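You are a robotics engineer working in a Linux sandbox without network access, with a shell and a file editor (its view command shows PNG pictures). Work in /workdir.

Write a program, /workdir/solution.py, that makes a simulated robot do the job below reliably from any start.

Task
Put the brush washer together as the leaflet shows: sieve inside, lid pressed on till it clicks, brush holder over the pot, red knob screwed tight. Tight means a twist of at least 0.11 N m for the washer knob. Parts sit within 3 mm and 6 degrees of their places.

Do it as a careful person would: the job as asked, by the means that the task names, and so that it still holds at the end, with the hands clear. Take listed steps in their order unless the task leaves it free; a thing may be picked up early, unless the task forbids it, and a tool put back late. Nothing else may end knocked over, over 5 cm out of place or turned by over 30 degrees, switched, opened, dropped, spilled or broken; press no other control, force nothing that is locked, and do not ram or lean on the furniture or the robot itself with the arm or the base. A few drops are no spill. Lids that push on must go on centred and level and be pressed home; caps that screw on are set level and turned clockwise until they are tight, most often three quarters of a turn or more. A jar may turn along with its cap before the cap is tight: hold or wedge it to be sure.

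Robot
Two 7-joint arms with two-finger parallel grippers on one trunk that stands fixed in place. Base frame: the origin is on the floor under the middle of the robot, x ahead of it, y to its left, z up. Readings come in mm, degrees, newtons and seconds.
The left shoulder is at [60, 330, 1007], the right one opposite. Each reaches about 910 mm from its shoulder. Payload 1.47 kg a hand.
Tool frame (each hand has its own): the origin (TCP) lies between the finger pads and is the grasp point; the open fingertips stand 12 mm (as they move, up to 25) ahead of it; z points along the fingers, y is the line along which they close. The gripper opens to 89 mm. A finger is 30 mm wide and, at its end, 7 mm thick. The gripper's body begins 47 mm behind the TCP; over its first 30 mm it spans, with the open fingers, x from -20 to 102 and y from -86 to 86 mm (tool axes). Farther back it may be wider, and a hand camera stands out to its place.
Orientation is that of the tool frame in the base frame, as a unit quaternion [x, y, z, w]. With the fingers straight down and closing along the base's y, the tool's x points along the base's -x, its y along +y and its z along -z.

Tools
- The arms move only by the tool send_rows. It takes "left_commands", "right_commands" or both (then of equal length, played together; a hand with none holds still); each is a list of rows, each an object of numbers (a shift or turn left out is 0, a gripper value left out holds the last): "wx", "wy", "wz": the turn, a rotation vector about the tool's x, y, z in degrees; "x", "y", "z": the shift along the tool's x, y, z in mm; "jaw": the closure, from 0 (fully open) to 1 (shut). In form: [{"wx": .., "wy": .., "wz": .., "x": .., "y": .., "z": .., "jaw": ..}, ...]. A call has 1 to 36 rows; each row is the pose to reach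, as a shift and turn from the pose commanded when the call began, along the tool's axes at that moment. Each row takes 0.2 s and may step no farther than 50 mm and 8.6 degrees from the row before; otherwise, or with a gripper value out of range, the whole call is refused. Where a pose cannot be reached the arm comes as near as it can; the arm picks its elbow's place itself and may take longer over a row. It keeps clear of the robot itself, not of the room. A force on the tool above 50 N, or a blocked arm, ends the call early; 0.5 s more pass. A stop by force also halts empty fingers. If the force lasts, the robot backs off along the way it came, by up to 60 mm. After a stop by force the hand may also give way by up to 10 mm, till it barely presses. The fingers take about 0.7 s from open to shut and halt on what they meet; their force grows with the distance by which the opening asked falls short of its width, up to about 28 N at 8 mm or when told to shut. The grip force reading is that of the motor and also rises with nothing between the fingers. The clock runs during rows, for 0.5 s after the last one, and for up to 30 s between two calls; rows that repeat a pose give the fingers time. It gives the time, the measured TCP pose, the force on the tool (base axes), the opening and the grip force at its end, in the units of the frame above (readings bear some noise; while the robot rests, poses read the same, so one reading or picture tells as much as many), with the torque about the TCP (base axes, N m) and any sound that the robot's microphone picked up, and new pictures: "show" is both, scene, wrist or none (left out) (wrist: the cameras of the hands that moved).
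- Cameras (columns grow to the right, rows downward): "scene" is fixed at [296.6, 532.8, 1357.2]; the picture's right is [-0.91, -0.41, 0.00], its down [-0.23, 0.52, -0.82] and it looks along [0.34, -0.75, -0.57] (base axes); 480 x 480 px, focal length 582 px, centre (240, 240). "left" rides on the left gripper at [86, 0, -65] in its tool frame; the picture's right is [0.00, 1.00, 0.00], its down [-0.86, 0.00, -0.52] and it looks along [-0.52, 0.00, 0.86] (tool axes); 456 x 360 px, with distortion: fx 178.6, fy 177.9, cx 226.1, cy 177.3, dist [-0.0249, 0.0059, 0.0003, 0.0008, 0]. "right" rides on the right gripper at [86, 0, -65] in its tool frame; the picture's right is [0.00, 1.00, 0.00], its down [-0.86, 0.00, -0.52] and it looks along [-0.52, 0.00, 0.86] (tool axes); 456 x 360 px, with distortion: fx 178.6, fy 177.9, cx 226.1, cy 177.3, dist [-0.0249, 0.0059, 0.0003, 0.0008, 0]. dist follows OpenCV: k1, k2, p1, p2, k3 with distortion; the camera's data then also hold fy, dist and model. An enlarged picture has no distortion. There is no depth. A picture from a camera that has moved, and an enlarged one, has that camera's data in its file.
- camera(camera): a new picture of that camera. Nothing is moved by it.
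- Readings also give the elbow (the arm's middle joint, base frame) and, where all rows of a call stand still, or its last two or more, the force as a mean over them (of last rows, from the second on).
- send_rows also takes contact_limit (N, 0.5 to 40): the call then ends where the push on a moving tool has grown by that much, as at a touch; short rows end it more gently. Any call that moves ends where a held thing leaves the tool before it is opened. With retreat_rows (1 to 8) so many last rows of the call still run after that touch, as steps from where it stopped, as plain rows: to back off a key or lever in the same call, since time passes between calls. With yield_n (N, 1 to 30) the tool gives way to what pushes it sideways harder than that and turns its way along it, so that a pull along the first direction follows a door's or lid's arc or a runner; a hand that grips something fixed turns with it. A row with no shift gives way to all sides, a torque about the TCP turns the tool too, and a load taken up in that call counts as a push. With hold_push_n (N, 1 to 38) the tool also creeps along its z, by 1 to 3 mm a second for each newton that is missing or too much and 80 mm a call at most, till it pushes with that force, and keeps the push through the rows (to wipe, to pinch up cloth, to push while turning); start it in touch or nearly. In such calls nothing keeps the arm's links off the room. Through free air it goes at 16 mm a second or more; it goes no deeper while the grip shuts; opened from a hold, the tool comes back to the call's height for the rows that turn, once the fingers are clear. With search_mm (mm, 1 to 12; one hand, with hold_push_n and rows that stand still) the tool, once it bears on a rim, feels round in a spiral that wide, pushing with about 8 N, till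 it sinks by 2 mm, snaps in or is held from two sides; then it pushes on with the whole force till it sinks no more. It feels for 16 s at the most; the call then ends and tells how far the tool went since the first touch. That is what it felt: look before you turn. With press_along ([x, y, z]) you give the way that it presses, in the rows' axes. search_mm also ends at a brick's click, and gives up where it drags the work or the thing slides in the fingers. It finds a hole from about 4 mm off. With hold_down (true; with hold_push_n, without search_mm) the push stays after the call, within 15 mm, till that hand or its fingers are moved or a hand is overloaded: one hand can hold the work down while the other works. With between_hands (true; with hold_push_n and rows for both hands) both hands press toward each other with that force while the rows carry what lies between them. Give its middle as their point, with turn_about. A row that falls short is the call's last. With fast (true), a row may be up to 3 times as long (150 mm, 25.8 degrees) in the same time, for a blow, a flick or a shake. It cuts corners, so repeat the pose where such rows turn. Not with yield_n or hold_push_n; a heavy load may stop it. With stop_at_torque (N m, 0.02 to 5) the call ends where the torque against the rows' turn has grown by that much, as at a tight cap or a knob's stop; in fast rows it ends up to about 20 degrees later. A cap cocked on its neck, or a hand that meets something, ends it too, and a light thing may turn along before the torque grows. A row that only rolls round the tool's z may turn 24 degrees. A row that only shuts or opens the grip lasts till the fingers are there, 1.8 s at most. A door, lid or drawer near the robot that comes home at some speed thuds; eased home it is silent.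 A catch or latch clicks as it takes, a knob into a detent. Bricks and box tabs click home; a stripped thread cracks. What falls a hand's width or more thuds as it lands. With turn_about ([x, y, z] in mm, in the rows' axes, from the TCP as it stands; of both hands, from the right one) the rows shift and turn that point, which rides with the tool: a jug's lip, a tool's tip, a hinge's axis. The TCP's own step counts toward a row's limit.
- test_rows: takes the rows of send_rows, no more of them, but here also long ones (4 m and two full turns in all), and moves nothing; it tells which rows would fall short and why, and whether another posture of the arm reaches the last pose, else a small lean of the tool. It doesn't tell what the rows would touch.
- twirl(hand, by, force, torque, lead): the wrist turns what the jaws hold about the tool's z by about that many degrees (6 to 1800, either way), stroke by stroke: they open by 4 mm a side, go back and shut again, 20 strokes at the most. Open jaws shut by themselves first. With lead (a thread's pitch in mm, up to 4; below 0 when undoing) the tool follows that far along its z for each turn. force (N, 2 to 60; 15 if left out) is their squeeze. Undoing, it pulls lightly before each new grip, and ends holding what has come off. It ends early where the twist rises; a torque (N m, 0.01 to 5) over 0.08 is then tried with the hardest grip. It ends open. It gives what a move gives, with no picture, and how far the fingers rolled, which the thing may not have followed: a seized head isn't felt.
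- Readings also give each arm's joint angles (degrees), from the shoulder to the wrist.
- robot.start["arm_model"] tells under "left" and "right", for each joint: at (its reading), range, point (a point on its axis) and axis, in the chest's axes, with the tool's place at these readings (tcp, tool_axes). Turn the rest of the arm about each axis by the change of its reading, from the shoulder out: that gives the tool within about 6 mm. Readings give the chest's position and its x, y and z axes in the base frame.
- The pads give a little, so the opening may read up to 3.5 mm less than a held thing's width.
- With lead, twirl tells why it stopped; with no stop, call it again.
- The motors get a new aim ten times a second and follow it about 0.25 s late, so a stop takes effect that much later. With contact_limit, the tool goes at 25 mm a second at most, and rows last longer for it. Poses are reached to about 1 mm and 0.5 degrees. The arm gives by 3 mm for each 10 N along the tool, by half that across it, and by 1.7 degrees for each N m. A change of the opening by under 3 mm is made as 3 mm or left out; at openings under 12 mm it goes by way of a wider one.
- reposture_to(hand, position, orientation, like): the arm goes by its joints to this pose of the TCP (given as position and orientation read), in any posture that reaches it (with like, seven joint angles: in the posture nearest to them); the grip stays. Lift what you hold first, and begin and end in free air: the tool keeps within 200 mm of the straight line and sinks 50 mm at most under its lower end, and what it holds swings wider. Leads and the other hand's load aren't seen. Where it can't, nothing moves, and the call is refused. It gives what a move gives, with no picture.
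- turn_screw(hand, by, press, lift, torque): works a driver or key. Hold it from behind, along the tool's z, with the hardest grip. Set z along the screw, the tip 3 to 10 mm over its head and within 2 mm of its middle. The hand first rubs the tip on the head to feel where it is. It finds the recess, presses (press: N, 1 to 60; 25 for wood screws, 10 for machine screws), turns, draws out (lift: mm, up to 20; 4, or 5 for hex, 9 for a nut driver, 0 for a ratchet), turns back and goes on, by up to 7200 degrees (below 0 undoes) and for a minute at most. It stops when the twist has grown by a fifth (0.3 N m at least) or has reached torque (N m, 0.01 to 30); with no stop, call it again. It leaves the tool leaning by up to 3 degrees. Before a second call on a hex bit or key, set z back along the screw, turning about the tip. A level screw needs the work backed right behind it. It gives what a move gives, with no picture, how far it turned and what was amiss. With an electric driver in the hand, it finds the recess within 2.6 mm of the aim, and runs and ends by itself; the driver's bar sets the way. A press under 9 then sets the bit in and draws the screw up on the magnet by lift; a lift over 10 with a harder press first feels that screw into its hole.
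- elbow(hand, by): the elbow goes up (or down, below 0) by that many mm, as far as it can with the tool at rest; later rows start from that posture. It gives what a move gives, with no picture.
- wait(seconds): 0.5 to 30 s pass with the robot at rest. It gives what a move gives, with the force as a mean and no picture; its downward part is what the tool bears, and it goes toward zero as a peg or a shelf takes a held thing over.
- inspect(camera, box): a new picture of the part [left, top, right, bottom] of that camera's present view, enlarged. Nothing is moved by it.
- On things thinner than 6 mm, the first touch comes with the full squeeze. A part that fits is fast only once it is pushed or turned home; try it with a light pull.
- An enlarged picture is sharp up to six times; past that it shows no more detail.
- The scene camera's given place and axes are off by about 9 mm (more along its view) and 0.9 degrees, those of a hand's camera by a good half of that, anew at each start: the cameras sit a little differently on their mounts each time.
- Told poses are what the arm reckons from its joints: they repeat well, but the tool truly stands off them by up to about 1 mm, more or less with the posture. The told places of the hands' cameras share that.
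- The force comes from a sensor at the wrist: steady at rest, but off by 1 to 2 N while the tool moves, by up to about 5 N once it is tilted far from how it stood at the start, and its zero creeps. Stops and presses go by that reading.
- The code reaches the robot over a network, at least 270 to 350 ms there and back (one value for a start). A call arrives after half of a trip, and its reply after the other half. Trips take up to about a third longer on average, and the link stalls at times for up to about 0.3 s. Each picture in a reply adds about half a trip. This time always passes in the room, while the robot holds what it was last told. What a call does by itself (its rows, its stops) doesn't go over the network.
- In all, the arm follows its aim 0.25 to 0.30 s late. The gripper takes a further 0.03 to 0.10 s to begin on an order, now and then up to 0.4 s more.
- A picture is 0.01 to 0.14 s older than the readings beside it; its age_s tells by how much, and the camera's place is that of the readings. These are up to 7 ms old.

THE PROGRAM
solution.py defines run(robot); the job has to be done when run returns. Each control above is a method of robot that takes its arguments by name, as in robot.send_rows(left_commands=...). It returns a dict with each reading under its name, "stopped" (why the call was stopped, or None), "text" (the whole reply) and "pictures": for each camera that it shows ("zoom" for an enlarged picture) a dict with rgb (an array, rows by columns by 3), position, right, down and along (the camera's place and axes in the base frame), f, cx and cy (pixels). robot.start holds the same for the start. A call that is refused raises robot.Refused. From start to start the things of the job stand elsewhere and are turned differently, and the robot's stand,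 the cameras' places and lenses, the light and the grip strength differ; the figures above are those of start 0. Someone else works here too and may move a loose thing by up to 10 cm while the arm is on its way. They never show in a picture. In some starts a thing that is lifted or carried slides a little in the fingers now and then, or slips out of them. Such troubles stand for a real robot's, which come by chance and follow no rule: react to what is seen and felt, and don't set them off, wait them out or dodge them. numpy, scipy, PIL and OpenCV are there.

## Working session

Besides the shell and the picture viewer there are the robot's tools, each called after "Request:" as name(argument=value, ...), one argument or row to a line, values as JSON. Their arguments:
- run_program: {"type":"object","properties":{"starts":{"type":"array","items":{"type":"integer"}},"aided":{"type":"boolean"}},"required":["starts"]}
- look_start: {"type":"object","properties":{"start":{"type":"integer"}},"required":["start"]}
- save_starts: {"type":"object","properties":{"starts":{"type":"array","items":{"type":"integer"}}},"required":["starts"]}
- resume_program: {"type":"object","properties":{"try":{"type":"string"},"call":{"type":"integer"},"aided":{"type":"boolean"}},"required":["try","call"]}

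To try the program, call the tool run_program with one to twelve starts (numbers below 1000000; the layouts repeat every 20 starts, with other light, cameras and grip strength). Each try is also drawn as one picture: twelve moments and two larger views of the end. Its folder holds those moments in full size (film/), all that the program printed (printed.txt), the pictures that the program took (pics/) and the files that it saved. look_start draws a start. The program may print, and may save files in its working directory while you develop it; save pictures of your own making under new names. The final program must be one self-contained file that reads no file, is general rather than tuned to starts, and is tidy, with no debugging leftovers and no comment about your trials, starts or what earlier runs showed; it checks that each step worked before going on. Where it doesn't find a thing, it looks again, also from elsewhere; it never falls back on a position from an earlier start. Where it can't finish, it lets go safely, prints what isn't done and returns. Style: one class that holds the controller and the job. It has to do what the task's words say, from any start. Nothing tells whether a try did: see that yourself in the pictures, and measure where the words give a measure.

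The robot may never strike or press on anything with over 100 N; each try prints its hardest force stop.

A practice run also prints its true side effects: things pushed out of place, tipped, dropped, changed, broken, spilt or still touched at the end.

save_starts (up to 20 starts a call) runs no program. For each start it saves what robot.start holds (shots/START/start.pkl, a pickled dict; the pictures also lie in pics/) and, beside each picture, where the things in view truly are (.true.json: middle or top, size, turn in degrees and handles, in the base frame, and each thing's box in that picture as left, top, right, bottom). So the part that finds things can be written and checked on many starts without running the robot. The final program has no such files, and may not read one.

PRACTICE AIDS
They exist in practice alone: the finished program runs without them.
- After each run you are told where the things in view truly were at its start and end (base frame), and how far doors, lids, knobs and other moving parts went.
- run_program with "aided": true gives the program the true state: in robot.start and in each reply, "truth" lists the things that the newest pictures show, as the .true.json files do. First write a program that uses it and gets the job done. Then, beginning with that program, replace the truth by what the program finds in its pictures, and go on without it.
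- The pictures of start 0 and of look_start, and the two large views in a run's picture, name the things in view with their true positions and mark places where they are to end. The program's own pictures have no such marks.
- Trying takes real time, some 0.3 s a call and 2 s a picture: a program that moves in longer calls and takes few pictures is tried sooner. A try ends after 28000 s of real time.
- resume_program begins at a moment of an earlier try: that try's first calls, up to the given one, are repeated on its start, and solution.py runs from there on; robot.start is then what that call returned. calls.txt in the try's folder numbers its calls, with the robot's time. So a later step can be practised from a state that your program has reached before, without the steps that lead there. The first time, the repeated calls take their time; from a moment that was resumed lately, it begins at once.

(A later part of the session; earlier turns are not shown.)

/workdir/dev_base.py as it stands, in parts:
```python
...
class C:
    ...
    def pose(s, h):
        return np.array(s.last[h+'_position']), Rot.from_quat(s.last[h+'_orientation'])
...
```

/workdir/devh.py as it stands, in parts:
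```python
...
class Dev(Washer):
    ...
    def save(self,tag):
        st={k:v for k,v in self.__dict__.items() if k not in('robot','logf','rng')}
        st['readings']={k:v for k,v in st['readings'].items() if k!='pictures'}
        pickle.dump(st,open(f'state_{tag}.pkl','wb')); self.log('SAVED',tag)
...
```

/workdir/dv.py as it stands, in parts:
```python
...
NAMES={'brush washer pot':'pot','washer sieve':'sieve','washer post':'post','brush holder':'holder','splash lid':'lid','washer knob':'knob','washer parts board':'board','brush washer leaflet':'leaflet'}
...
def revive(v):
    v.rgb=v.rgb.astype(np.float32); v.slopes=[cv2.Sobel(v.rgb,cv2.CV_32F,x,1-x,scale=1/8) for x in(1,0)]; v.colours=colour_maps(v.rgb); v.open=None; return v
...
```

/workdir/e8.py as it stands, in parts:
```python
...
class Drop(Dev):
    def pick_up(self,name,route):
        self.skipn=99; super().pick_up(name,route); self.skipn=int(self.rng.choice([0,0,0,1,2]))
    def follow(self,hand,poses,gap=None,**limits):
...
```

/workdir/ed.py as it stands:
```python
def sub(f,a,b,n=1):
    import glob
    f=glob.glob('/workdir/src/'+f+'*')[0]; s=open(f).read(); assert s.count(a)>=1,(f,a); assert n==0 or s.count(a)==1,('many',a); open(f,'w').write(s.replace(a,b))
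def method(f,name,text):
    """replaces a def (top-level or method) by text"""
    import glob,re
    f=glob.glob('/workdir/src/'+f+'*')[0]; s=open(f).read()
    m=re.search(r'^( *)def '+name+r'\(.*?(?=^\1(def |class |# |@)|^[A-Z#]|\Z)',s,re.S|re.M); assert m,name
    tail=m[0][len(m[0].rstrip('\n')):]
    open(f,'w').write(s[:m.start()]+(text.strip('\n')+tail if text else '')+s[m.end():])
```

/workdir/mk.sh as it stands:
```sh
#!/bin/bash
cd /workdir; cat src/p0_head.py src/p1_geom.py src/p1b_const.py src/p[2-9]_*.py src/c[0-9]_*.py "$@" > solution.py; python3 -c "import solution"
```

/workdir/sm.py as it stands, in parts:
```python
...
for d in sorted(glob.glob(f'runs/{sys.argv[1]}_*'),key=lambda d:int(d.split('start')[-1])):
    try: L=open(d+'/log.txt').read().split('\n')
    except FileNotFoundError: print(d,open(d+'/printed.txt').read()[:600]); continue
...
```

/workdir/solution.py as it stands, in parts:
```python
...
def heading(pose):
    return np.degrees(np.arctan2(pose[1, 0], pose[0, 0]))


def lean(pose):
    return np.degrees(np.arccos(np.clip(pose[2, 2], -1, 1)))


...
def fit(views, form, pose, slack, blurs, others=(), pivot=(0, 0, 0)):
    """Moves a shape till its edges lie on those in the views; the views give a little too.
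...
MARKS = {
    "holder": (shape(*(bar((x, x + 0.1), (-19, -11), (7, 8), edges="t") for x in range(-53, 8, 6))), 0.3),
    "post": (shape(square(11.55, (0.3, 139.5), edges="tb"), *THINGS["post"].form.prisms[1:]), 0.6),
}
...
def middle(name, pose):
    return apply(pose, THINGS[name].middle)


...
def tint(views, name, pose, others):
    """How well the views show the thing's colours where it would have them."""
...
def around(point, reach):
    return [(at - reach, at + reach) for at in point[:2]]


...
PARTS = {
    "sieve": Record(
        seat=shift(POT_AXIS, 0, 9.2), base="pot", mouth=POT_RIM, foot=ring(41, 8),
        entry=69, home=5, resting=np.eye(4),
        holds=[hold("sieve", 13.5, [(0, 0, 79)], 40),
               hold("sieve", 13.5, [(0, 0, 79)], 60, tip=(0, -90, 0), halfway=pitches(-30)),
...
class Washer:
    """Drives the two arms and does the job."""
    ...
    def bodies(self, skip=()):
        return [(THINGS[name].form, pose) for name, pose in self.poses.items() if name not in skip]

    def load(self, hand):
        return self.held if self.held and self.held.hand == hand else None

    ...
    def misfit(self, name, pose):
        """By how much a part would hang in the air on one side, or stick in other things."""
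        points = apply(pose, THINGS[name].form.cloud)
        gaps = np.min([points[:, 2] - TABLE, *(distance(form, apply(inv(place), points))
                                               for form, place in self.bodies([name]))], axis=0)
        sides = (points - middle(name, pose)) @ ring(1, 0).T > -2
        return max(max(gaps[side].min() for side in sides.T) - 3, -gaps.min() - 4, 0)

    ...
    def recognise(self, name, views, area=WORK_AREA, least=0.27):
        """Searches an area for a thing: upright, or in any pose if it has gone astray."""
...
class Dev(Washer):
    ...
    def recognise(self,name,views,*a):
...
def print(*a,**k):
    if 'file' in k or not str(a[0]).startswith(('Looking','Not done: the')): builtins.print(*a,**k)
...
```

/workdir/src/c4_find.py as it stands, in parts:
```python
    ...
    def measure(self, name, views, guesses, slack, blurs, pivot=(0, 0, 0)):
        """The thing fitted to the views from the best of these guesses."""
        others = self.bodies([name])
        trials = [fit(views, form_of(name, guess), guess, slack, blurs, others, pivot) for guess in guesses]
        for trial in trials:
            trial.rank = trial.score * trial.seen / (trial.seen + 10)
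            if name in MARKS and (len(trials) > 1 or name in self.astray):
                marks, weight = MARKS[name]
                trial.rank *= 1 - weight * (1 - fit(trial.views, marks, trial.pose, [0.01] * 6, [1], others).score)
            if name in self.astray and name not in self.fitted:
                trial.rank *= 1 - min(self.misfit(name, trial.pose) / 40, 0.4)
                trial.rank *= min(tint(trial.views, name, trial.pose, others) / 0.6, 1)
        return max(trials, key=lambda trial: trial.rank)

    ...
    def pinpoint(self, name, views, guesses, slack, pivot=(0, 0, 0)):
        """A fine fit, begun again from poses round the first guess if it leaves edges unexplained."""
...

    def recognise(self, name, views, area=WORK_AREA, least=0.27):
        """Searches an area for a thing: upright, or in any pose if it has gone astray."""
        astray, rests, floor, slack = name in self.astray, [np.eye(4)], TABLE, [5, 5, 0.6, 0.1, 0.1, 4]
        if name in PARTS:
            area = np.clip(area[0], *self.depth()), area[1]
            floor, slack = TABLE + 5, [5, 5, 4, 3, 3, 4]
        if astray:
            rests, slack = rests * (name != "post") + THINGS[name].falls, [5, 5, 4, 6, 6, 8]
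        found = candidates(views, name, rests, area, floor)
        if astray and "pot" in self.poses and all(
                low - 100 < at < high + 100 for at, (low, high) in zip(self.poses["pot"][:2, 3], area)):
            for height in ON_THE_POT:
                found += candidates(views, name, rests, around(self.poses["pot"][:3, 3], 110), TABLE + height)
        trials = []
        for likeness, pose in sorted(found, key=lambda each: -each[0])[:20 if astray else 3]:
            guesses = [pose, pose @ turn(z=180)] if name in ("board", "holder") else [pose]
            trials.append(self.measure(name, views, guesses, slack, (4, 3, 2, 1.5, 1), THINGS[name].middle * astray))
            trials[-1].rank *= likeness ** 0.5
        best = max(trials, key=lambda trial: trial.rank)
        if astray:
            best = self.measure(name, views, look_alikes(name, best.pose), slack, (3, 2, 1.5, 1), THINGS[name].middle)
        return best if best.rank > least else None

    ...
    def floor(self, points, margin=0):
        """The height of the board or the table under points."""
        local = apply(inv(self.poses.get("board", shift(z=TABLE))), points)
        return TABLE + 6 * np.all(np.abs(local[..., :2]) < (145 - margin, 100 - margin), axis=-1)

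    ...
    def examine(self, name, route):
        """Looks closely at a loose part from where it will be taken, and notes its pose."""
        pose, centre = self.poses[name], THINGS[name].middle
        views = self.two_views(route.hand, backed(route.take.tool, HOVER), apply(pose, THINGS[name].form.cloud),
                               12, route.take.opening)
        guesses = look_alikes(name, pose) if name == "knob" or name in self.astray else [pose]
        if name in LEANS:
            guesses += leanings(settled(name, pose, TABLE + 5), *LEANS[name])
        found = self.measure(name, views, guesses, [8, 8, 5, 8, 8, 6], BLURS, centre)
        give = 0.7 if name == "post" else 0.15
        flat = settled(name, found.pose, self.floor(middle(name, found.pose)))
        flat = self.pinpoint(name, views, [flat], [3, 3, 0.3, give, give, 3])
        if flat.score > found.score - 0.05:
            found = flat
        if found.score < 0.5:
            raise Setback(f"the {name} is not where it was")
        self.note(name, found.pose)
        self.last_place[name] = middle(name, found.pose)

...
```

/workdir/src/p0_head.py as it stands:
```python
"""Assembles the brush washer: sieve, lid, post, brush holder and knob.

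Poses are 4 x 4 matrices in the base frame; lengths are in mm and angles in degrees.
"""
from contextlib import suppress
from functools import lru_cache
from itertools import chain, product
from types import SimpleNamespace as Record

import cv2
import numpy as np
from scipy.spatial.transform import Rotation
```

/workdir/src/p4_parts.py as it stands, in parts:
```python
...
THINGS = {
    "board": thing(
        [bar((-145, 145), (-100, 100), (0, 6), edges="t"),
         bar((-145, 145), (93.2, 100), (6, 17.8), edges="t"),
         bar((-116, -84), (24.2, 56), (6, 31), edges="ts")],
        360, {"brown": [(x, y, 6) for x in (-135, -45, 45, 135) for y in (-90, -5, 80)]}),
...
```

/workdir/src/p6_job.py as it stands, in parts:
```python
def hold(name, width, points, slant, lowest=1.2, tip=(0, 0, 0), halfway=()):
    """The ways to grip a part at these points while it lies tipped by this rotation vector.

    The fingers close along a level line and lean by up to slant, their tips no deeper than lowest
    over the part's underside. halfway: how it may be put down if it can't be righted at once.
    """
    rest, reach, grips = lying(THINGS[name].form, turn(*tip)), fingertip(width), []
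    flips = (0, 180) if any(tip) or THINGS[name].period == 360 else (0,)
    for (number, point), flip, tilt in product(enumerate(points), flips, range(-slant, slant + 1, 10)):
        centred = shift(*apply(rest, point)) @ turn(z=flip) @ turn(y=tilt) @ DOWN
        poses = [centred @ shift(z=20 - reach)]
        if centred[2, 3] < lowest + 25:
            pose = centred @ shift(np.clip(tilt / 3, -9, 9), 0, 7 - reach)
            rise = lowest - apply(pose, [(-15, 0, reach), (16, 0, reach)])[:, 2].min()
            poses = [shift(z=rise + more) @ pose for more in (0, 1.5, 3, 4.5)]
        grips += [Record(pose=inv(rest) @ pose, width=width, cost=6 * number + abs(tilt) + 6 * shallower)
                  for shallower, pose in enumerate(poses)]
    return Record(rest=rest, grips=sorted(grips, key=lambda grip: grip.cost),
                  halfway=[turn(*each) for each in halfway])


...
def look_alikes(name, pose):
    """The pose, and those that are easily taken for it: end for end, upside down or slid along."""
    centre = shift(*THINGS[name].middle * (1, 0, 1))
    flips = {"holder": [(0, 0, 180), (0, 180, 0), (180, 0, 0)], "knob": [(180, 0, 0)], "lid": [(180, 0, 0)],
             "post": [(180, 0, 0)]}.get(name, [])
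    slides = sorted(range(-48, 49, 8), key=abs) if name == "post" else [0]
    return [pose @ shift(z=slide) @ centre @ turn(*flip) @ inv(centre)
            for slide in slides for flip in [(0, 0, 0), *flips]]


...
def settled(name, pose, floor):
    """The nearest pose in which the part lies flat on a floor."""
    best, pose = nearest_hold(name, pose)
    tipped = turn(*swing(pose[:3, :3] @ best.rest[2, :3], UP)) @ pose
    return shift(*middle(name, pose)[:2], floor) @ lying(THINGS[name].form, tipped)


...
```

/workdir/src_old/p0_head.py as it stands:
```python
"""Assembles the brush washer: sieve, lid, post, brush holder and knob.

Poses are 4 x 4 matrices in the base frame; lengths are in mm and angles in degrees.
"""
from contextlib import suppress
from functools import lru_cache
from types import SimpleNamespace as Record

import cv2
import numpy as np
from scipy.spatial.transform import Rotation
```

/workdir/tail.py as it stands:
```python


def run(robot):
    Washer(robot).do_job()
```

View /workdir/v/a.png

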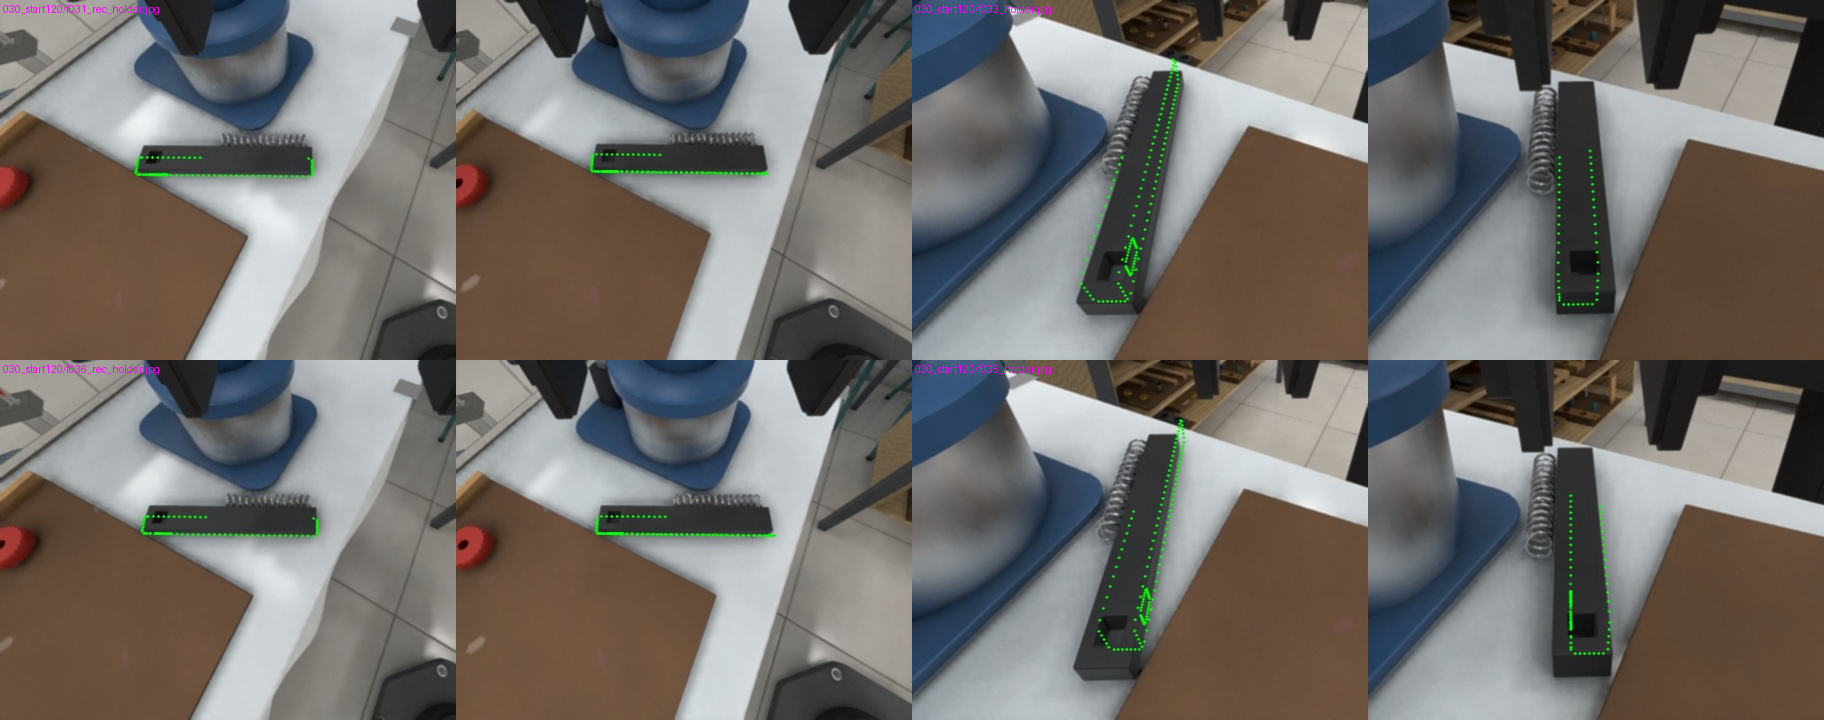

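```bash
cd /workdir && for f in runs/02[0-9]_*/log.txt runs/01[0-9]_*/log.txt; do grep -H -B3 "left the tool" $f 2>/dev/null | grep -E "held f|left the tool|plan " | sed 's/runs\///; s/\/log.txt//; s/  */ /g; s/F \[[^]]*\]//' | cut -c1-150; done | tail -30; cat t_rec2.py; cat t_fall.py; ls runs/030_start120/*.pkl | tr '\n' ' ' | sed 's/runs.030_start120.//g'
```

```text
020_start8-[16 t28] plan sieve right cost 12 take 569.7,148.8,840.2 y165.1 l169.9 put 535.3,-184.4,843.4 y150.6 l170.0 0.8s
020_start8:[22 t40] call send_rows right the held thing left the tool; the commanded  at 575.5,-8.9,927.6 y156.9 l170.1 gap 0.0 h 84.0
020_start8:[22 t40] SETBACK the right arm was stopped: stopped in row 5 (right hand): the held thing left the tool; the commanded pose is now the meas
023_start13-[78 t157] plan post left cost 28 take 634.0,178.4,884.1 y-88.0 l169.8 put 576.4,-168.9,886.2 y-19.9 l170.0 0.1s
023_start13-[84 t166] held f17 score 0.77 n171 moved [30.23 0.7 3.29 -0.27 14.28 -0.14] ERR [-0.7 -9.15 -0.93] yaw 1.0 tilt 0
023_start13:[85 t171] call send_rows left the held thing left the tool; the commanded  at 544.4,-116.4,959.4 y-55.9 l173.5 gap 0.0 h 71.3
023_start3-[88 t163] plan post right cost 1 take 506.6,137.6,884.1 y2.7 l179.8 put 496.0,-319.4,886.2 y-81.1 l180.0 0.0s
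023_start3-[94 t172] held f19 score 0.82 n152 moved [ 0.01 -0.49 0.11 0.16 0.85 -0.01] ERR [-0.94 0.29 -0.05] yaw -0.3 tilt 0
023_start3:[95 t176] call send_rows right the held thing left the tool; the commanded {'heard': 'thud'}  at 513.3,-3.5,1001.1 y-20.4 l179.4 gap 0.0 h 
023_start8-[80 t150] held f17 score 0.92 n152 moved [ 0.52 -0.05 -0.02 0.02 0.48 -0.06] ERR [-0.02 -0.45 -0.25] yaw 0.4 tilt 0
023_start8:[84 t159] call send_rows left the held thing left the tool; the commanded  at 464.3,-184.9,950.2 y-179.2 l179.8 gap 0.0 h 63.8
024_start104-[73 t152] held f14 score 0.76 n182 moved [-0. 0.2 -0. -0.1 0. 0. ] ERR [ 0.53 -0.54 -0.18] yaw -0.0 tilt 0
024_start104-[78 t158] held f15 score 0.74 n432 moved [ 0. -0. -0.1 -0. -0.1 0. ] ERR [ 0.04 -0.53 0.18] yaw 0.0 tilt 0
024_start104:[81 t166] call send_rows right the held thing left the tool; the commanded  at 591.0,-240.8,919.3 y138.5 l179.3 gap 0.0 h 75.9
025_start101-[253 t646] plan holder right cost 9 take 350.7,126.1,782.8 y-77.8 l180.0 put 491.6,-200.0,924.8 y2.5 l180.0 0.2s
025_start101-[259 t657] held f53 score 0.86 n120 moved [0.4 0. 0.3 0.1 0.1 0.1] ERR [-0.22 -0.42 -0.94] yaw 0.0 tilt 0
025_start101:[260 t660] call send_rows right the held thing left the tool; the commanded {'heard': 'thud'}  at 412.3,-108.5,936.1 y-27.1 l179.9 gap 0.
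028_start116-[106 t195] plan holder right cost 3 take 377.9,211.9,783.1 y141.8 l179.8 put 500.0,-101.7,924.8 y8.2 l180.0 0.1s
028_start116-[112 t205] held f24 score 0.82 n120 moved [-0.4 -0.2 -0.5 0.1 -0.2 0.5] ERR [-0.32 -0.27 0.52] yaw 0.3 tilt 0
028_start116:[113 t208] call send_rows right the held thing left the tool; the commanded  at 412.3,61.6,874.2 y86.4 l179.7 gap 0.0 h -50.2
010_start7:[75 t106] call send_rows right stopped: stopped in row 2 (right hand): the held thing left the tool; the commanded pose is now the measured
014_start1:[73 t118] call send_rows right row 2 (right hand): the held thing left the tool; the commanded  M [0.06, 0.08, -0.01] at 439.7,-204.4,892.2
019_start6-[15 t22] plan sieve right cost 3 take 608.9,36.7,840.7 y153.7 l179.7 put 589.2,-239.4,843.5 y133.4 l180.0 1.0s
019_start6:[21 t36] call send_rows right the held thing left the tool; the commanded  at 649.3,-265.5,947.6 y133.6 l179.7 gap 0.0 h 103.9
019_start6:[21 t36] SETBACK the right arm was stopped: stopped in row 8 (right hand): the held thing left the tool; the commanded pose is now the meas
019_start8:[121 t234] call send_rows right the held thing left the tool; the commanded {'heard': 'thud'}  at 449.3,-219.3,1080.1 y175.0 l179.7 gap 0.0
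019_start8:[121 t234] SETBACK the right arm was stopped: stopped in row 9 (right hand): the held thing left the tool; the commanded pose is now the me
"""t_rec2.py names [glob] : offline recognition of fallen parts"""
import pickle,glob,sys,time
from solution import *
import dv
from dv import revive,NAMES
np.set_printoptions(precision=1,suppress=True,linewidth=170)
class R: pass
names=sys.argv[1].split(','); pat=sys.argv[2:] or ['runs/021_*/survey0.pkl','runs/02[3-9]_*/rec*.pkl']
V='-v' in pat
for f in [f for p in pat for f in sorted(glob.glob(p))]:
    d=pickle.load(open(f,'rb'))
    if d.get('name') and d['name'] not in names: continue
    views=[revive(v) for v in d['views']]; close=len(views)<3
    for v in views: v.slack=(.4,.08) if close else (.7,.25)
    r=R(); r.start=pickle.load(open('shots/0/start.pkl','rb')); w=Washer(r); T=dv.truth(d['truth'])
    w.poses={k:T[k] for k in('pot','board') if k in T} if 'name' not in d else dict(d['poses'])
    if 'board' not in w.poses: w.poses['board']=d['poses']['board']
    w.fitted=d.get('fitted',[]); w.astray=set(PARTS); line=f[5:].replace('.pkl','').replace('start','s')
    for t in d['truth']:
        n=NAMES.get(t['name'])
        if n not in names or (t['centre'][2]<700 and 'name' not in d) or n!=d.get('name',n): continue
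        t0=time.time(); b=w.find_in_place(n,views) or w.recognise(n,views,*[around(np.array(t['centre']) if t['centre'][2]>700 else views[0].pose[:3,3],150),.4]*close)
        if not b: line+=f" | {n} NONE true {t['tilt']}"; continue
        P=apply(b.pose,b.form.cloud); e=middle(n,b.pose)-t['centre']; bad=np.linalg.norm(e)>9 or abs(lean(b.pose)-t['tilt'])>15
        line+=f""" | {n} {"BAD" if bad else "ok"} s{b.score:.2f} r{b.rank:.2f}/t{getattr(b,"tint",0):.2f} e{np.linalg.norm(e):.0f} l{lean(b.pose):.0f}/{t['tilt']} {time.time()-t0:.0f}s"""
        if bad: line+=f" at {middle(n,b.pose)} true {t['centre']}"
    print(line,flush=True)
"""t_fall.py files : plans from the true pose of a fallen part"""
import pickle,glob,sys,time
from solution import *
np.set_printoptions(precision=0,suppress=True,linewidth=170)
class R: pass
def parked(h): return hand_shape(89), shift(350, HANDS[h] * 470, 1060) @ turn(z=HANDS[h] * 60) @ DOWN
def world(s):
    import json,dv
    T={}
    for f in glob.glob(f'shots/{s}/pics/*.true.json'):
        for t in json.load(open(f))['things']: T[t['name']]=t
    P=dv.truth(T.values()); P.pop('leaflet',None)
    if 'board' not in P: P['board']=P['post']@inv(BLOCK)
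    r=R(); r.start=pickle.load(open(f'shots/{s}/start.pkl','rb')); w=Washer(r); w.poses=P; w.hand_body=parked; return w
if __name__=='__main__':
  name,hi,n,seed=sys.argv[1],int(sys.argv[2]),int(sys.argv[3]),int(sys.argv[4]); rng=np.random.default_rng(seed); ok=0
  for k in range(n):
    s=rng.integers(20); w=world(s); src=w.poses[name][:2,3]
    for p in PARTS:
        if p==name: break
        w.poses[p]=w.seat(p); w.fitted.append(p)
    while True:
        xy=src+(w.seat(name)[:2,3]-src)*rng.uniform(0,1.05)+rng.normal(0,25,2)
        rest=turn(z=rng.uniform(0,360))@PARTS[name].holds[hi].rest
        if name=='post': xy=xy+(middle(name,rest)-rest[:3,3])[:2]
        pose=shift(*xy,0)@rest; pose=shift(z=w.floor(apply(pose,THINGS[name].form.cloud)).max())@pose
        c=apply(pose,THINGS[name].form.cloud); bx=w.poses['board'][0,3]
        if min(separation((THINGS[name].form,pose),b) for b in w.bodies([name]))>-.1 and c[:,0].max()<bx+135 and c[:,0].mean()>bx-130: break
    w.poses[name]=pose; w.astray.add(name); line=f'{s:2d} {middle(name,pose)[:2]-w.poses["board"][:2,3]} pot {w.poses["pot"][:2,3]-w.poses["board"][:2,3]} dir {pose[:2,2]*10 if lean(pose)%180>10 else pose[:2,0]*10}'; t=time.time()
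    try:
        for _ in range(5):
            q=w.plan(name); line+=f' {q.hand[0]}{q.cost:.0f}/o{q.take.opening-q.width:.0f}'
            if q.seated: ok+=1; break
            w.poses[name]=settled(name,q.put.place,756) if lean(q.put.place)>44 and not(name in('sieve','knob') and lean(q.put.place)<40) else shift(*q.put.place[:2,3],756)@turn(z=heading(q.put.place)); line+=f' RELAY l{lean(q.put.place):.0f}'
        else: line+=' LOOP'
    except Setback: line+=' FAIL'
    if 'FAIL' in line or 'LOOP' in line or '-v' in sys.argv: print(line,f'{time.time()-t:.0f}s',flush=True)
  print(name,hi,'ok',ok,'of',n)
d026_fit_holder.pkl d027_fit_holder.pkl d030_fit_holder.pkl d032_fit_holder.pkl d033_fit_holder.pkl d035_fit_holder.pkl d037_fit_holder.pkl d038_fit_holder.pkl d040_fit_holder.pkl d042_fit_holder.pkl d043_fit_holder.pkl d045_fit_holder.pkl d046_fit_holder.pkl d049_fit_holder.pkl d051_fit_holder.pkl d052_fit_holder.pkl d054_fit_holder.pkl d055_fit_holder.pkl d058_fit_holder.pkl d060_fit_holder.pkl d061_fit_holder.pkl d063_fit_holder.pkl d065_fit_holder.pkl d066_fit_holder.pkl d068_fit_holder.pkl d070_fit_holder.pkl d071_fit_holder.pkl rec124_holder.pkl rec129_holder.pkl rec133_holder.pkl rec142_holder.pkl rec147_holder.pkl rec160_holder.pkl rec165_holder.pkl rec178_holder.pkl rec183_holder.pkl rec197_holder.pkl rec202_holder.pkl rec206_holder.pkl rec215_holder.pkl rec220_holder.pkl rec235_holder.pkl rec240_holder.pkl rec244_holder.pkl rec253_holder.pkl rec258_holder.pkl rec271_holder.pkl rec276_holder.pkl rec289_holder.pkl rec294_holder.pkl state_before_holder.pkl state_before_lid.pkl state_before_post.pkl state_before_sieve.pkl 
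```

```bash
cd /workdir && ./mk.sh tail.py && cat > t_dbg.py <<'E'
import pickle,sys
from solution import *
import solution,dv
from dv import revive,NAMES
np.set_printoptions(precision=1,suppress=True,linewidth=170)
class R: pass
for f in sys.argv[1:]:
    d=pickle.load(open(f,'rb')); n=d['name']; views=[revive(v) for v in d['views']]; close=len(views)<3
    for v in views: v.slack=(.4,.08) if close else (.7,.25)
    r=R(); r.start=pickle.load(open('shots/0/start.pkl','rb')); w=Washer(r); w.poses=dict(d['poses']); w.fitted=d['fitted']; w.astray=set(PARTS)
    t=[t for t in d['truth'] if NAMES.get(t['name'])==n][0]; print(f,t['centre'],t['yaw'],t['tilt'])
    om=w.measure; rows=[]
    def m(*a):
        b=om(*a); o=w.bodies([n]); mk=fit(b.views,MARKS[n][0],b.pose,[.01]*6,[1],o).score if n in MARKS else 0
        rows.append(f'  n{len(a[2])} guess {middle(n,a[2][0])} y{heading(a[2][0]):.0f} l{lean(a[2][0]):.0f} -> {middle(n,b.pose)} y{heading(b.pose):.0f} l{lean(b.pose):.0f} s{b.score:.2f} n{b.seen} r{b.rank:.2f} marks {mk:.2f} tint {tint(b.views,n,b.pose,o):.2f} misfit {w.misfit(n,b.pose):.0f}'); return b
    w.measure=m
    oc=solution.candidates; L=[]
    def c(*a):
        x=oc(*a); L.extend(l for l,_ in x); return x
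    solution.candidates=c
    w.recognise(n,views,*[around(np.array(t['centre']) if t['centre'][2]>700 else views[0].pose[:3,3],150),.44]*close); solution.candidates=oc
    L=sorted(L)[::-1]
    for k,(row) in enumerate(rows):
        if k<8 or k==len(rows)-1 or float(row.split(' r')[1][:4])>.55: print(f'{L[k]:.2f}',row)
E
python3 t_dbg.py runs/030_start120/rec129_holder.pkl runs/030_start120/rec147_holder.pkl
```

```text
runs/030_start120/rec129_holder.pkl [580.0, -152.0, 756.0] 29.0 0
0.69   n2 guess [ 577.6 -151.3  760.9] y30 l0 -> [ 576.3 -148.5  771.1] y25 l14 s0.70 n233 r0.41 marks 0.47 tint 0.96 misfit 11
0.69   n2 guess [ 572.6 -140.   760.9] y28 l180 -> [ 574.4 -151.5  765.9] y-151 l166 s0.63 n297 r0.45 marks 0.20 tint 1.00 misfit 2
0.64   n2 guess [ 580.6 -138.   789.1] y20 l28 -> [ 584.6 -139.2  782.8] y19 l29 s0.66 n240 r0.30 marks 0.28 tint 1.00 misfit 21
0.64   n2 guess [ 570.6 -136.   775.6] y26 l166 -> [ 567.8 -135.3  781.9] y25 l160 s0.72 n262 r0.30 marks 0.06 tint 0.96 misfit 19
0.63   n2 guess [ 568.6 -136.   775.6] y-154 l14 -> [ 573.  -145.3  784.7] y24 l17 s0.71 n236 r0.33 marks 0.38 tint 0.96 misfit 23
0.63   n2 guess [ 568.6 -130.   789.1] y-160 l28 -> [ 573.3 -142.3  789.8] y22 l22 s0.69 n239 r0.32 marks 0.40 tint 0.96 misfit 28
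0.62   n2 guess [ 572.6 -148.   775.6] y26 l14 -> [ 573.1 -145.5  784.1] y24 l17 s0.70 n238 r0.33 marks 0.41 tint 0.96 misfit 23
0.61   n2 guess [ 568.6 -132.   789.1] y20 l152 -> [ 568.4 -132.   788.5] y21 l156 s0.72 n262 r0.30 marks 0.05 tint 0.96 misfit 24
0.46   n4 guess [ 574.4 -151.5  765.9] y-151 l166 -> [ 576.  -148.2  773.6] y24 l17 s0.73 n226 r0.40 marks 0.49 tint 0.96 misfit 13
runs/030_start120/rec147_holder.pkl [580.0, -152.0, 756.0] 29.0 0
0.69   n2 guess [ 571.5 -140.   760.9] y28 l180 -> [ 574.2 -151.5  765.8] y-151 l167 s0.59 n297 r0.42 marks 0.23 tint 1.00 misfit 1
0.67   n2 guess [ 578.6 -151.3  760.9] y30 l0 -> [ 576.6 -148.9  769.9] y25 l12 s0.68 n231 r0.42 marks 0.51 tint 0.99 misfit 10
0.65   n2 guess [ 579.5 -138.   789.1] y20 l28 -> [ 583.4 -139.4  784. ] y19 l28 s0.68 n233 r0.32 marks 0.40 tint 1.00 misfit 23
0.63   n2 guess [ 569.5 -136.   775.6] y26 l166 -> [ 569.2 -136.2  775.9] y24 l162 s0.74 n262 r0.33 marks 0.07 tint 0.96 misfit 14
0.62   n2 guess [ 575.5 -126.   789.1] y-164 l28 -> [ 583.1 -139.2  784.3] y19 l28 s0.68 n233 r0.32 marks 0.40 tint 1.00 misfit 23
0.62   n2 guess [ 569.5 -136.   775.6] y-154 l14 -> [ 572.9 -145.4  783.9] y24 l17 s0.74 n233 r0.35 marks 0.42 tint 0.96 misfit 23
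0.61   n2 guess [ 575.5 -146.   775.6] y26 l14 -> [ 572.9 -145.4  783.9] y24 l17 s0.72 n233 r0.34 marks 0.42 tint 0.96 misfit 23
0.60   n2 guess [ 569.5 -132.   789.1] y20 l152 -> [ 568.  -132.   788.4] y21 l156 s0.74 n262 r0.31 marks 0.04 tint 0.96 misfit 23
0.45   n2 guess [ 571.5 -144.   769.9] y26 l90 -> [ 574.8 -140.4  765.7] y27 l105 s0.83 n258 r0.57 marks 0.32 tint 1.00 misfit 4
0.43   n4 guess [ 574.8 -140.4  765.7] y27 l105 -> [ 574.9 -142.1  760. ] y28 l105 s0.84 n242 r0.62 marks 0.42 tint 1.00 misfit 3
```

```bash
cd /workdir && python3 - <<'E'
from ed import *
sub('p6','for more in (0, 1.5, 3, 4.5)]','for more in np.arange(0, 7, 1.6)]')
sub('p6','''    flips = {"holder": [(0, 0, 180), (0, 180, 0), (180, 0, 0)], "knob": [(180, 0, 0)], "lid": [(180, 0, 0)],
             "post": [(180, 0, 0)]}.get(name, [])
''','''    flips = {"holder": [(0, 0, 180), (0, 180, 0), (180, 0, 0), (90, 0, 0), (-90, 0, 0)],
             "knob": [(180, 0, 0)], "lid": [(180, 0, 0)], "post": [(180, 0, 0)]}.get(name, [])
''')
sub('c4','''    def recognise(self''','''    def lay_flat(self, name, pose):
        return settled(name, pose, self.floor(middle(name, pose)))

    def recognise(self''')
sub('c4','''        trials = []
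        for likeness, pose in sorted(found, key=lambda each: -each[0])[:20 if astray else 3]:
''','''        trials, found = [], sorted(found, key=lambda each: -each[0])
        for likeness, pose in found[:20 if astray else 3]:
''')
sub('c4','''            best = self.measure(name, views, look_alikes(name, best.pose), slack, (3, 2, 1.5, 1), THINGS[name].middle)
''','''            guesses = look_alikes(name, best.pose)
            flats = [self.lay_flat(name, pose) for pose in guesses + [pose for _, pose in found[:5]]]
            best = max(self.measure(name, views, guesses, slack, (3, 2, 1.5, 1), THINGS[name].middle),
                       self.measure(name, views, flats, [5, 5, 0.6, 0.5, 0.5, 4], (4, 3, 2, 1.5, 1)),
                       key=lambda trial: trial.rank)
''')
sub('c4','''        flat = settled(name, found.pose, self.floor(middle(name, found.pose)))
        flat = self.pinpoint(name, views, [flat], [3, 3, 0.3, give, give, 3])
''','''        guesses = look_alikes(name, found.pose) if name in self.astray else [found.pose]
        flat = self.pinpoint(name, views, [self.lay_flat(name, each) for each in guesses],
                             [3, 3, 0.3, give, give, 3])
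''')
E
./mk.sh tail.py; sed -i 's/,\.4\]\*close/,.44]*close/; s#/t{getattr(b,"tint",0):.2f}##' t_rec2.py
(python3 t_rec2.py holder 'runs/030_start120/rec1*.pkl' 'runs/030_start120/rec20*.pkl' 'runs/030_start119/rec*.pkl' 'runs/030_start117/rec1[0-5]*.pkl' > /tmp/a.txt &
for h in 0 1 2; do python3 t_fall.py holder $h 14 1; done; wait); cat /tmp/a.txt
```

```text
holder 0 ok 14 of 14
 9 [-80.74 -72.22] pot [ -21. -293.] dir [ 3.07 -9.52] l28/o24 RELAY l52 l28/o24 RELAY l52 l28/o24 RELAY l52 l28/o24 RELAY l52 l28/o24 RELAY l52 LOOP 153s
10 [-50.69 109.57] pot [  -8. -304.] dir [-8.77 -4.8 ] l27/o24 RELAY l52 r30/o24 RELAY l52 l29/o24 RELAY l52 l30/o24 RELAY l52 l28/o24 RELAY l52 LOOP 136s
 9 [-62.81 -39.73] pot [ -21. -293.] dir [-5.72 -8.2 ] r28/o24 RELAY l52 r32/o24 RELAY l52 l28/o24 RELAY l52 l28/o24 RELAY l52 l28/o24 RELAY l52 LOOP 156s
15 [-65.84  14.89] pot [ -15. -304.] dir [-9.82 -1.9 ] r30/o24 RELAY l52 r32/o24 RELAY l52 r29/o24 RELAY l52 r27/o24 RELAY l52 r28/o24 RELAY l52 LOOP 97s
Still running in the background as job /tmp/bash_jobs.1000/73de9f86c0d0 (pid 7058).
```

```bash
cd /workdir && kill -- -$(cat /tmp/bash_jobs.1000/73de9f86c0d0/pid); sleep 1; cat /tmp/a.txt; sed -i "s/and not(name in('sieve','knob') and lean(q.put.place)<40)/and not(name=='holder' and lean(q.put.place)<54 or name=='lid' and lean(q.put.place)<70)/" t_fall.py; grep -n "settled" t_fall.py | cut -c1-260
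```

```text
030_s120/rec124_holder | holder ok s0.93 r0.78 e1 l1/0 15s
030_s120/rec129_holder | holder ok s0.78 r0.64 e1 l0/0 7s
030_s120/rec133_holder | holder ok s1.00 r0.84 e1 l1/0 7s
030_s120/rec142_holder | holder ok s0.93 r0.75 e4 l3/0 16s
030_s120/rec147_holder | holder ok s0.80 r0.67 e1 l0/0 8s
030_s120/rec160_holder | holder ok s0.96 r0.79 e1 l0/0 15s
030_s120/rec165_holder | holder ok s0.74 r0.62 e0 l0/0 7s
030_s120/rec178_holder | holder ok s0.94 r0.79 e1 l1/0 15s
030_s120/rec183_holder | holder ok s0.80 r0.67 e0 l0/0 7s
030_s120/rec197_holder | holder ok s0.91 r0.74 e3 l3/0 15s
030_s120/rec202_holder | holder ok s0.77 r0.63 e0 l0/0 7s
030_s120/rec206_holder | holder ok s0.86 r0.74 e2 l7/0 7s
030_s119/rec158_holder | holder ok s0.88 r0.70 e2 l0/0 10s
030_s119/rec163_holder | holder ok s0.88 r0.73 e0 l0/0 7s
030_s119/rec190_holder | holder BAD s0.82 r0.56 e13 l180/0 10s at [ 418.4 -384.4  755.8] true [415.0, -372.0, 756.0]
030_s119/rec196_holder | holder ok s0.88 r0.73 e1 l0/0 7s
030_s117/rec124_holder | holder ok s0.93 r0.80 e2 l179/179 15s
030_s117/rec129_holder | holder ok s0.95 r0.85 e2 l178/179 7s
030_s117/rec152_holder | holder ok s0.98 r0.84 e1 l0/0 7s
34:            w.poses[name]=settled(name,q.put.place,756) if lean(q.put.place)>44 and not(name=='holder' and lean(q.put.place)<54 or name=='lid' and lean(q.put.place)<70) else shift(*q.put.place[:2,3],756)@turn(z=heading(q.put.place)); line+=f' RELAY l{lean(q
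```

```bash
cd /workdir && grep -h "recognise holder f" runs/030_start11[78]/log.txt | cut -c1-110; python3 - <<'E'
from PIL import Image
import glob
fs=[glob.glob(p)[0] for p in ['runs/030_start117/f045_*','runs/030_start118/f032_*']]
W=Image.new('RGB',(912,720))
for k,f in enumerate(fs): W.paste(Image.open(f),(0,360*k))
W.save('v/a.png')
E
```

```text
[124 t225] recognise holder f25 score 0.93 rank 0.80 617.6,-38.3,770.5 y139.6 l178.8 ERR [-0.18  1.11  1.42] y
[129 t255] recognise holder f27 score 0.95 rank 0.85 618.7,-39.7,770.3 y139.6 l177.7 ERR [ 0.83 -0.54  1.55] y
[152 t310] recognise holder f33 score 0.96 rank 0.83 585.8,95.5,757.3 y-175.3 l1.9 ERR [0.25 0.25 1.54] yaw -0
[224 t500] recognise holder f43 score 0.40 rank 0.27 752.6,1.1,753.6 y-90.3 l10.3 ERR [922.74 333.57 754.53] y
[229 t528] recognise holder f45 score 0.89 rank 0.49 616.1,-92.4,785.0 y24.4 l38.3 ERR [790.05 232.74 783.79] 
[283 t687] recognise holder f52 score 0.50 rank 0.31 746.2,-23.0,759.3 y96.3 l10.6 ERR [928.09 309.28 758.25] 
[127 t226] recognise holder f25 score 0.64 rank 0.40 717.3,-222.2,754.6 y90.1 l9.7 ERR [508.24  56.72 753.52] 
[164 t349] recognise holder f32 score 0.70 rank 0.48 453.2,63.9,765.0 y94.0 l126.3 ERR [228.84 342.38 760.29] 
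```

View /workdir/v/a.png

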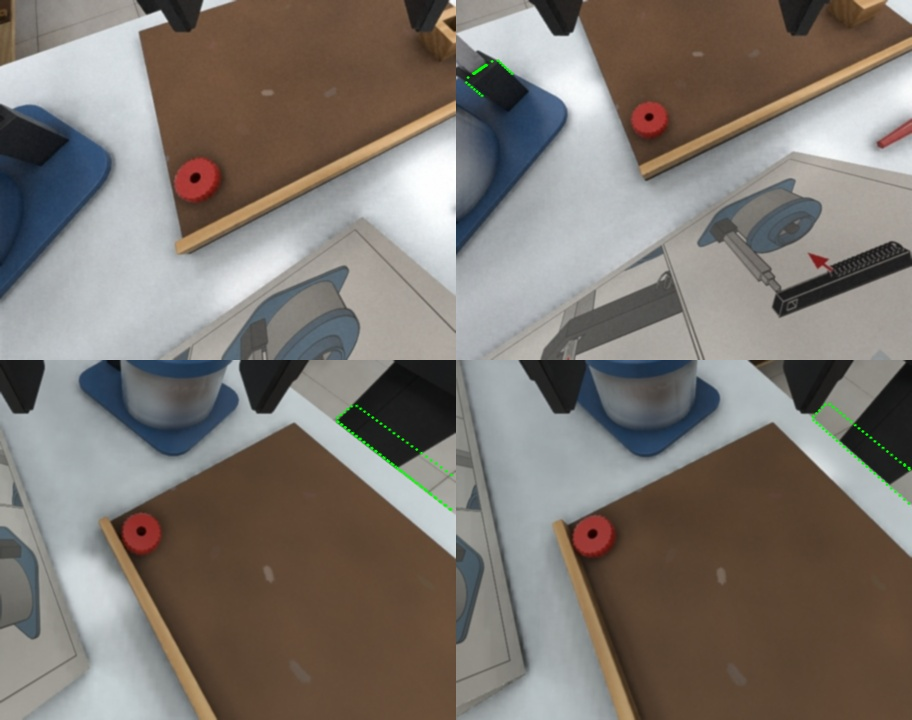

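```bash
cd /workdir && python3 - <<'E'
from ed import *
sub('c4','''                trial.rank *= min(tint(trial.views, name, trial.pose, others) / 0.6, 1)
''','''                trial.rank *= min(tint(trial.views, name, trial.pose, others) / 0.6, 1) * min(trial.seen / 80, 1)
''')
E
sed -i 's/^WHICH=.*/WHICH=["knob"]*3/; s/choice(\[0,0,0,1,2\])/choice([0,0,0,0,1])/' e8.py; ./mk.sh devh.py e8.py
```

```text
(no output)
```

Request:
run_program(
  starts=[121,122,123,124],
  aided=true,
)

```text
start 121: the program ran to its end; ended at 974 s after 348 calls; force stops 0; side effects: brush wide tipped; brush wide was pushed out of place; picture: runs/031_start121/film.png
truly, at the start (base frame, mm): brush washer pot middle [458.0, -201.0, 789.0], turned 3.0 degrees; washer sieve middle [459.0, 77.0, 800.0], turned -87.0 degrees; washer post middle [457.0, 165.0, 839.0], turned -87.0 degrees; brush holder middle [339.0, 154.0, 762.0], turned -78.0 degrees; splash lid middle [391.0, -31.0, 770.0], turned -87.0 degrees; washer knob middle [387.0, 214.0, 760.0], turned -169.0 degrees; washer parts board middle [421.0, 63.0, 765.0], turned -87.0 degrees; wide 26 mm flat paintbrush middle [594.0, 180.0, 756.0], turned 87.0 degrees; 6 mm round paintbrush middle [643.0, 205.0, 754.0], turned 89.0 degrees; brush washer leaflet middle [664.0, -180.0, 883.0], turned -95.0 degrees; plastic cup middle [734.0, 139.0, 786.0], turned -120.0 degrees; water mister trigger middle [820.0, 10.0, 930.0], turned to -0.0 degrees (shut 0.0, open 20.0); water mister middle [820.0, -20.0, 862.0], turned -90.0 degrees; eraser middle [720.0, 270.0, 756.0], turned -20.0 degrees; pencil middle [663.0, 371.0, 753.0], turned -22.0 degrees
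truly, at the end (base frame, mm): brush washer pot middle [458.0, -201.0, 789.0], turned 3.0 degrees; washer sieve middle [443.0, -202.0, 803.0], turned 125.0 degrees; washer post middle [594.0, 72.0, 764.0], turned 70.0 degrees; brush holder middle [339.0, 154.0, 762.0], turned -78.0 degrees; splash lid middle [442.0, -202.0, 832.0], turned -117.0 degrees; washer knob middle [387.0, 214.0, 760.0], turned -168.0 degrees; brush washer leaflet middle [664.0, -180.0, 883.0], turned -95.0 degrees; washer parts board middle [421.0, 63.0, 765.0], turned -87.0 degrees; water mister trigger middle [820.0, 10.0, 930.0], turned to -0.0 degrees (shut 0.0, open 20.0); water mister middle [820.0, -20.0, 862.0], turned -90.0 degrees; wide 26 mm flat paintbrush middle [597.0, 181.0, 756.0], turned 97.0 degrees; plastic cup middle [734.0, 139.0, 786.0], turned -120.0 degrees; 6 mm round paintbrush middle [644.0, 205.0, 754.0], turned 100.0 degrees
truly, parts that move: water mister trigger turns from 0 (shut) to 20 (open) degrees: -0 at the start, -0 to -0 on the way, -0 at the end

start 122: the program ran to its end; ended at 479 s after 223 calls; force stops 0; side effects: none; picture: runs/031_start122/film.png
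truly, at the start (base frame, mm): brush washer pot middle [454.0, -223.0, 789.0], turned 92.0 degrees; washer sieve middle [478.0, 92.0, 800.0], turned -90.0 degrees; washer post middle [480.0, 180.0, 839.0], turned -90.0 degrees; brush holder middle [371.0, 195.0, 762.0], turned -144.0 degrees; splash lid middle [405.0, -12.0, 770.0], turned -90.0 degrees; washer knob middle [493.0, -38.0, 763.0], turned -125.0 degrees; washer parts board middle [440.0, 80.0, 765.0], turned -90.0 degrees; brush washer leaflet middle [671.0, -184.0, 883.0], turned -92.0 degrees; wide 26 mm flat paintbrush middle [594.0, 180.0, 756.0], turned 87.0 degrees
truly, at the end (base frame, mm): brush washer pot middle [455.0, -223.0, 789.0], turned 92.0 degrees; washer sieve middle [455.0, -239.0, 803.0], turned -148.0 degrees; washer post middle [453.0, -170.0, 841.0], turned -178.0 degrees; brush holder middle [461.0, -221.0, 898.0], turned 92.0 degrees; splash lid middle [455.0, -239.0, 832.0], turned -118.0 degrees; washer knob middle [475.0, 10.0, 769.0], turned 59.0 degrees; washer parts board middle [440.0, 80.0, 765.0], turned -90.0 degrees; wide 26 mm flat paintbrush middle [594.0, 180.0, 756.0], turned 87.0 degrees; 6 mm round paintbrush middle [643.0, 205.0, 754.0], turned 89.0 degrees; plastic cup middle [734.0, 139.0, 786.0], turned -120.0 degrees; brush washer leaflet middle [671.0, -184.0, 883.0], turned -92.0 degrees; eraser middle [720.0, 270.0, 756.0], turned -20.0 degrees; water mister middle [820.0, -20.0, 862.0], turned -90.0 degrees; pencil middle [663.0, 371.0, 753.0], turned -22.0 degrees

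start 123: the program ran to its end; ended at 971 s after 360 calls; force stops 0; side effects: brush wide tipped; brush wide was pushed out of place; picture: runs/031_start123/film.png
truly, at the start (base frame, mm): brush washer pot middle [487.0, -266.0, 789.0], turned -81.0 degrees; washer sieve middle [508.0, 49.0, 800.0], turned -87.0 degrees; washer post middle [506.0, 137.0, 839.0], turned -87.0 degrees; brush holder middle [404.0, 98.0, 762.0], turned 89.0 degrees; splash lid middle [440.0, -58.0, 770.0], turned -87.0 degrees; washer knob middle [535.0, -62.0, 763.0], turned -87.0 degrees; washer parts board middle [471.0, 36.0, 765.0], turned -87.0 degrees; wide 26 mm flat paintbrush middle [644.0, 130.0, 756.0], turned 87.0 degrees; 6 mm round paintbrush middle [693.0, 155.0, 754.0], turned 89.0 degrees; plastic cup middle [784.0, 89.0, 786.0], turned -120.0 degrees; brush washer leaflet middle [711.0, -247.0, 883.0], turned -90.0 degrees; water mister trigger middle [870.0, -40.0, 930.0], turned to -0.0 degrees (shut 0.0, open 20.0); eraser middle [770.0, 220.0, 756.0], turned -20.0 degrees
truly, at the end (base frame, mm): brush washer pot middle [487.0, -266.0, 789.0], turned -81.0 degrees; washer sieve middle [485.0, -251.0, 803.0], turned 41.0 degrees; washer post middle [627.0, 28.0, 765.0], turned -89.0 degrees; brush holder middle [404.0, 98.0, 762.0], turned 89.0 degrees; splash lid middle [484.0, -250.0, 832.0], turned -110.0 degrees; washer knob middle [535.0, -62.0, 763.0], turned -88.0 degrees; brush washer leaflet middle [711.0, -247.0, 883.0], turned -90.0 degrees; washer parts board middle [471.0, 35.0, 765.0], turned -88.0 degrees; wide 26 mm flat paintbrush middle [621.0, 131.0, 756.0], turned 86.0 degrees; water mister trigger middle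 [870.0, -40.0, 930.0], turned to -0.0 degrees (shut 0.0, open 20.0); water mister middle [870.0, -70.0, 862.0], turned -90.0 degrees; plastic cup middle [784.0, 89.0, 786.0], turned -120.0 degrees; 6 mm round paintbrush middle [693.0, 155.0, 754.0], turned 89.0 degrees
truly, parts that move: water mister trigger turns from 0 (shut) to 20 (open) degrees: -0 at the start, -0 to -0 on the way, -0 at the end

start 124: the program ran to its end; ended at 752 s after 318 calls; force stops 0; side effects: none; picture: runs/031_start124/film.png
truly, at the start (base frame, mm): brush washer pot middle [577.0, -250.0, 789.0], turned -146.0 degrees; washer sieve middle [641.0, 38.0, 800.0], turned -90.0 degrees; washer post middle [643.0, 126.0, 839.0], turned -90.0 degrees; brush holder middle [520.0, 125.0, 762.0], turned -39.0 degrees; splash lid middle [568.0, -66.0, 770.0], turned -90.0 degrees; washer knob middle [663.0, -74.0, 763.0], turned -90.0 degrees; washer parts board middle [603.0, 26.0, 765.0], turned -90.0 degrees; wide 26 mm flat paintbrush middle [744.0, 130.0, 756.0], turned 87.0 degrees; brush washer leaflet middle [815.0, -240.0, 883.0], turned -90.0 degrees; 6 mm round paintbrush middle [793.0, 155.0, 754.0], turned 89.0 degrees
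truly, at the end (base frame, mm): brush washer pot middle [575.0, -250.0, 789.0], turned -145.0 degrees; washer sieve middle [589.0, -241.0, 803.0], turned -126.0 degrees; washer post middle [531.0, -280.0, 841.0], turned -145.0 degrees; brush holder middle [570.0, -246.0, 897.0], turned -145.0 degrees; splash lid middle [588.0, -241.0, 832.0], turned -85.0 degrees; washer knob middle [550.0, -187.0, 763.0], turned 93.0 degrees; washer parts board middle [603.0, 27.0, 765.0], turned -90.0 degrees; brush washer leaflet middle [815.0, -240.0, 883.0], turned -90.0 degrees; wide 26 mm flat paintbrush middle [744.0, 130.0, 756.0], turned 87.0 degrees
truly, parts that move: water mister trigger turns from 0 (shut) to 20 (open) degrees: -0 at the start, -0 to -0 on the way, -0 at the end
```

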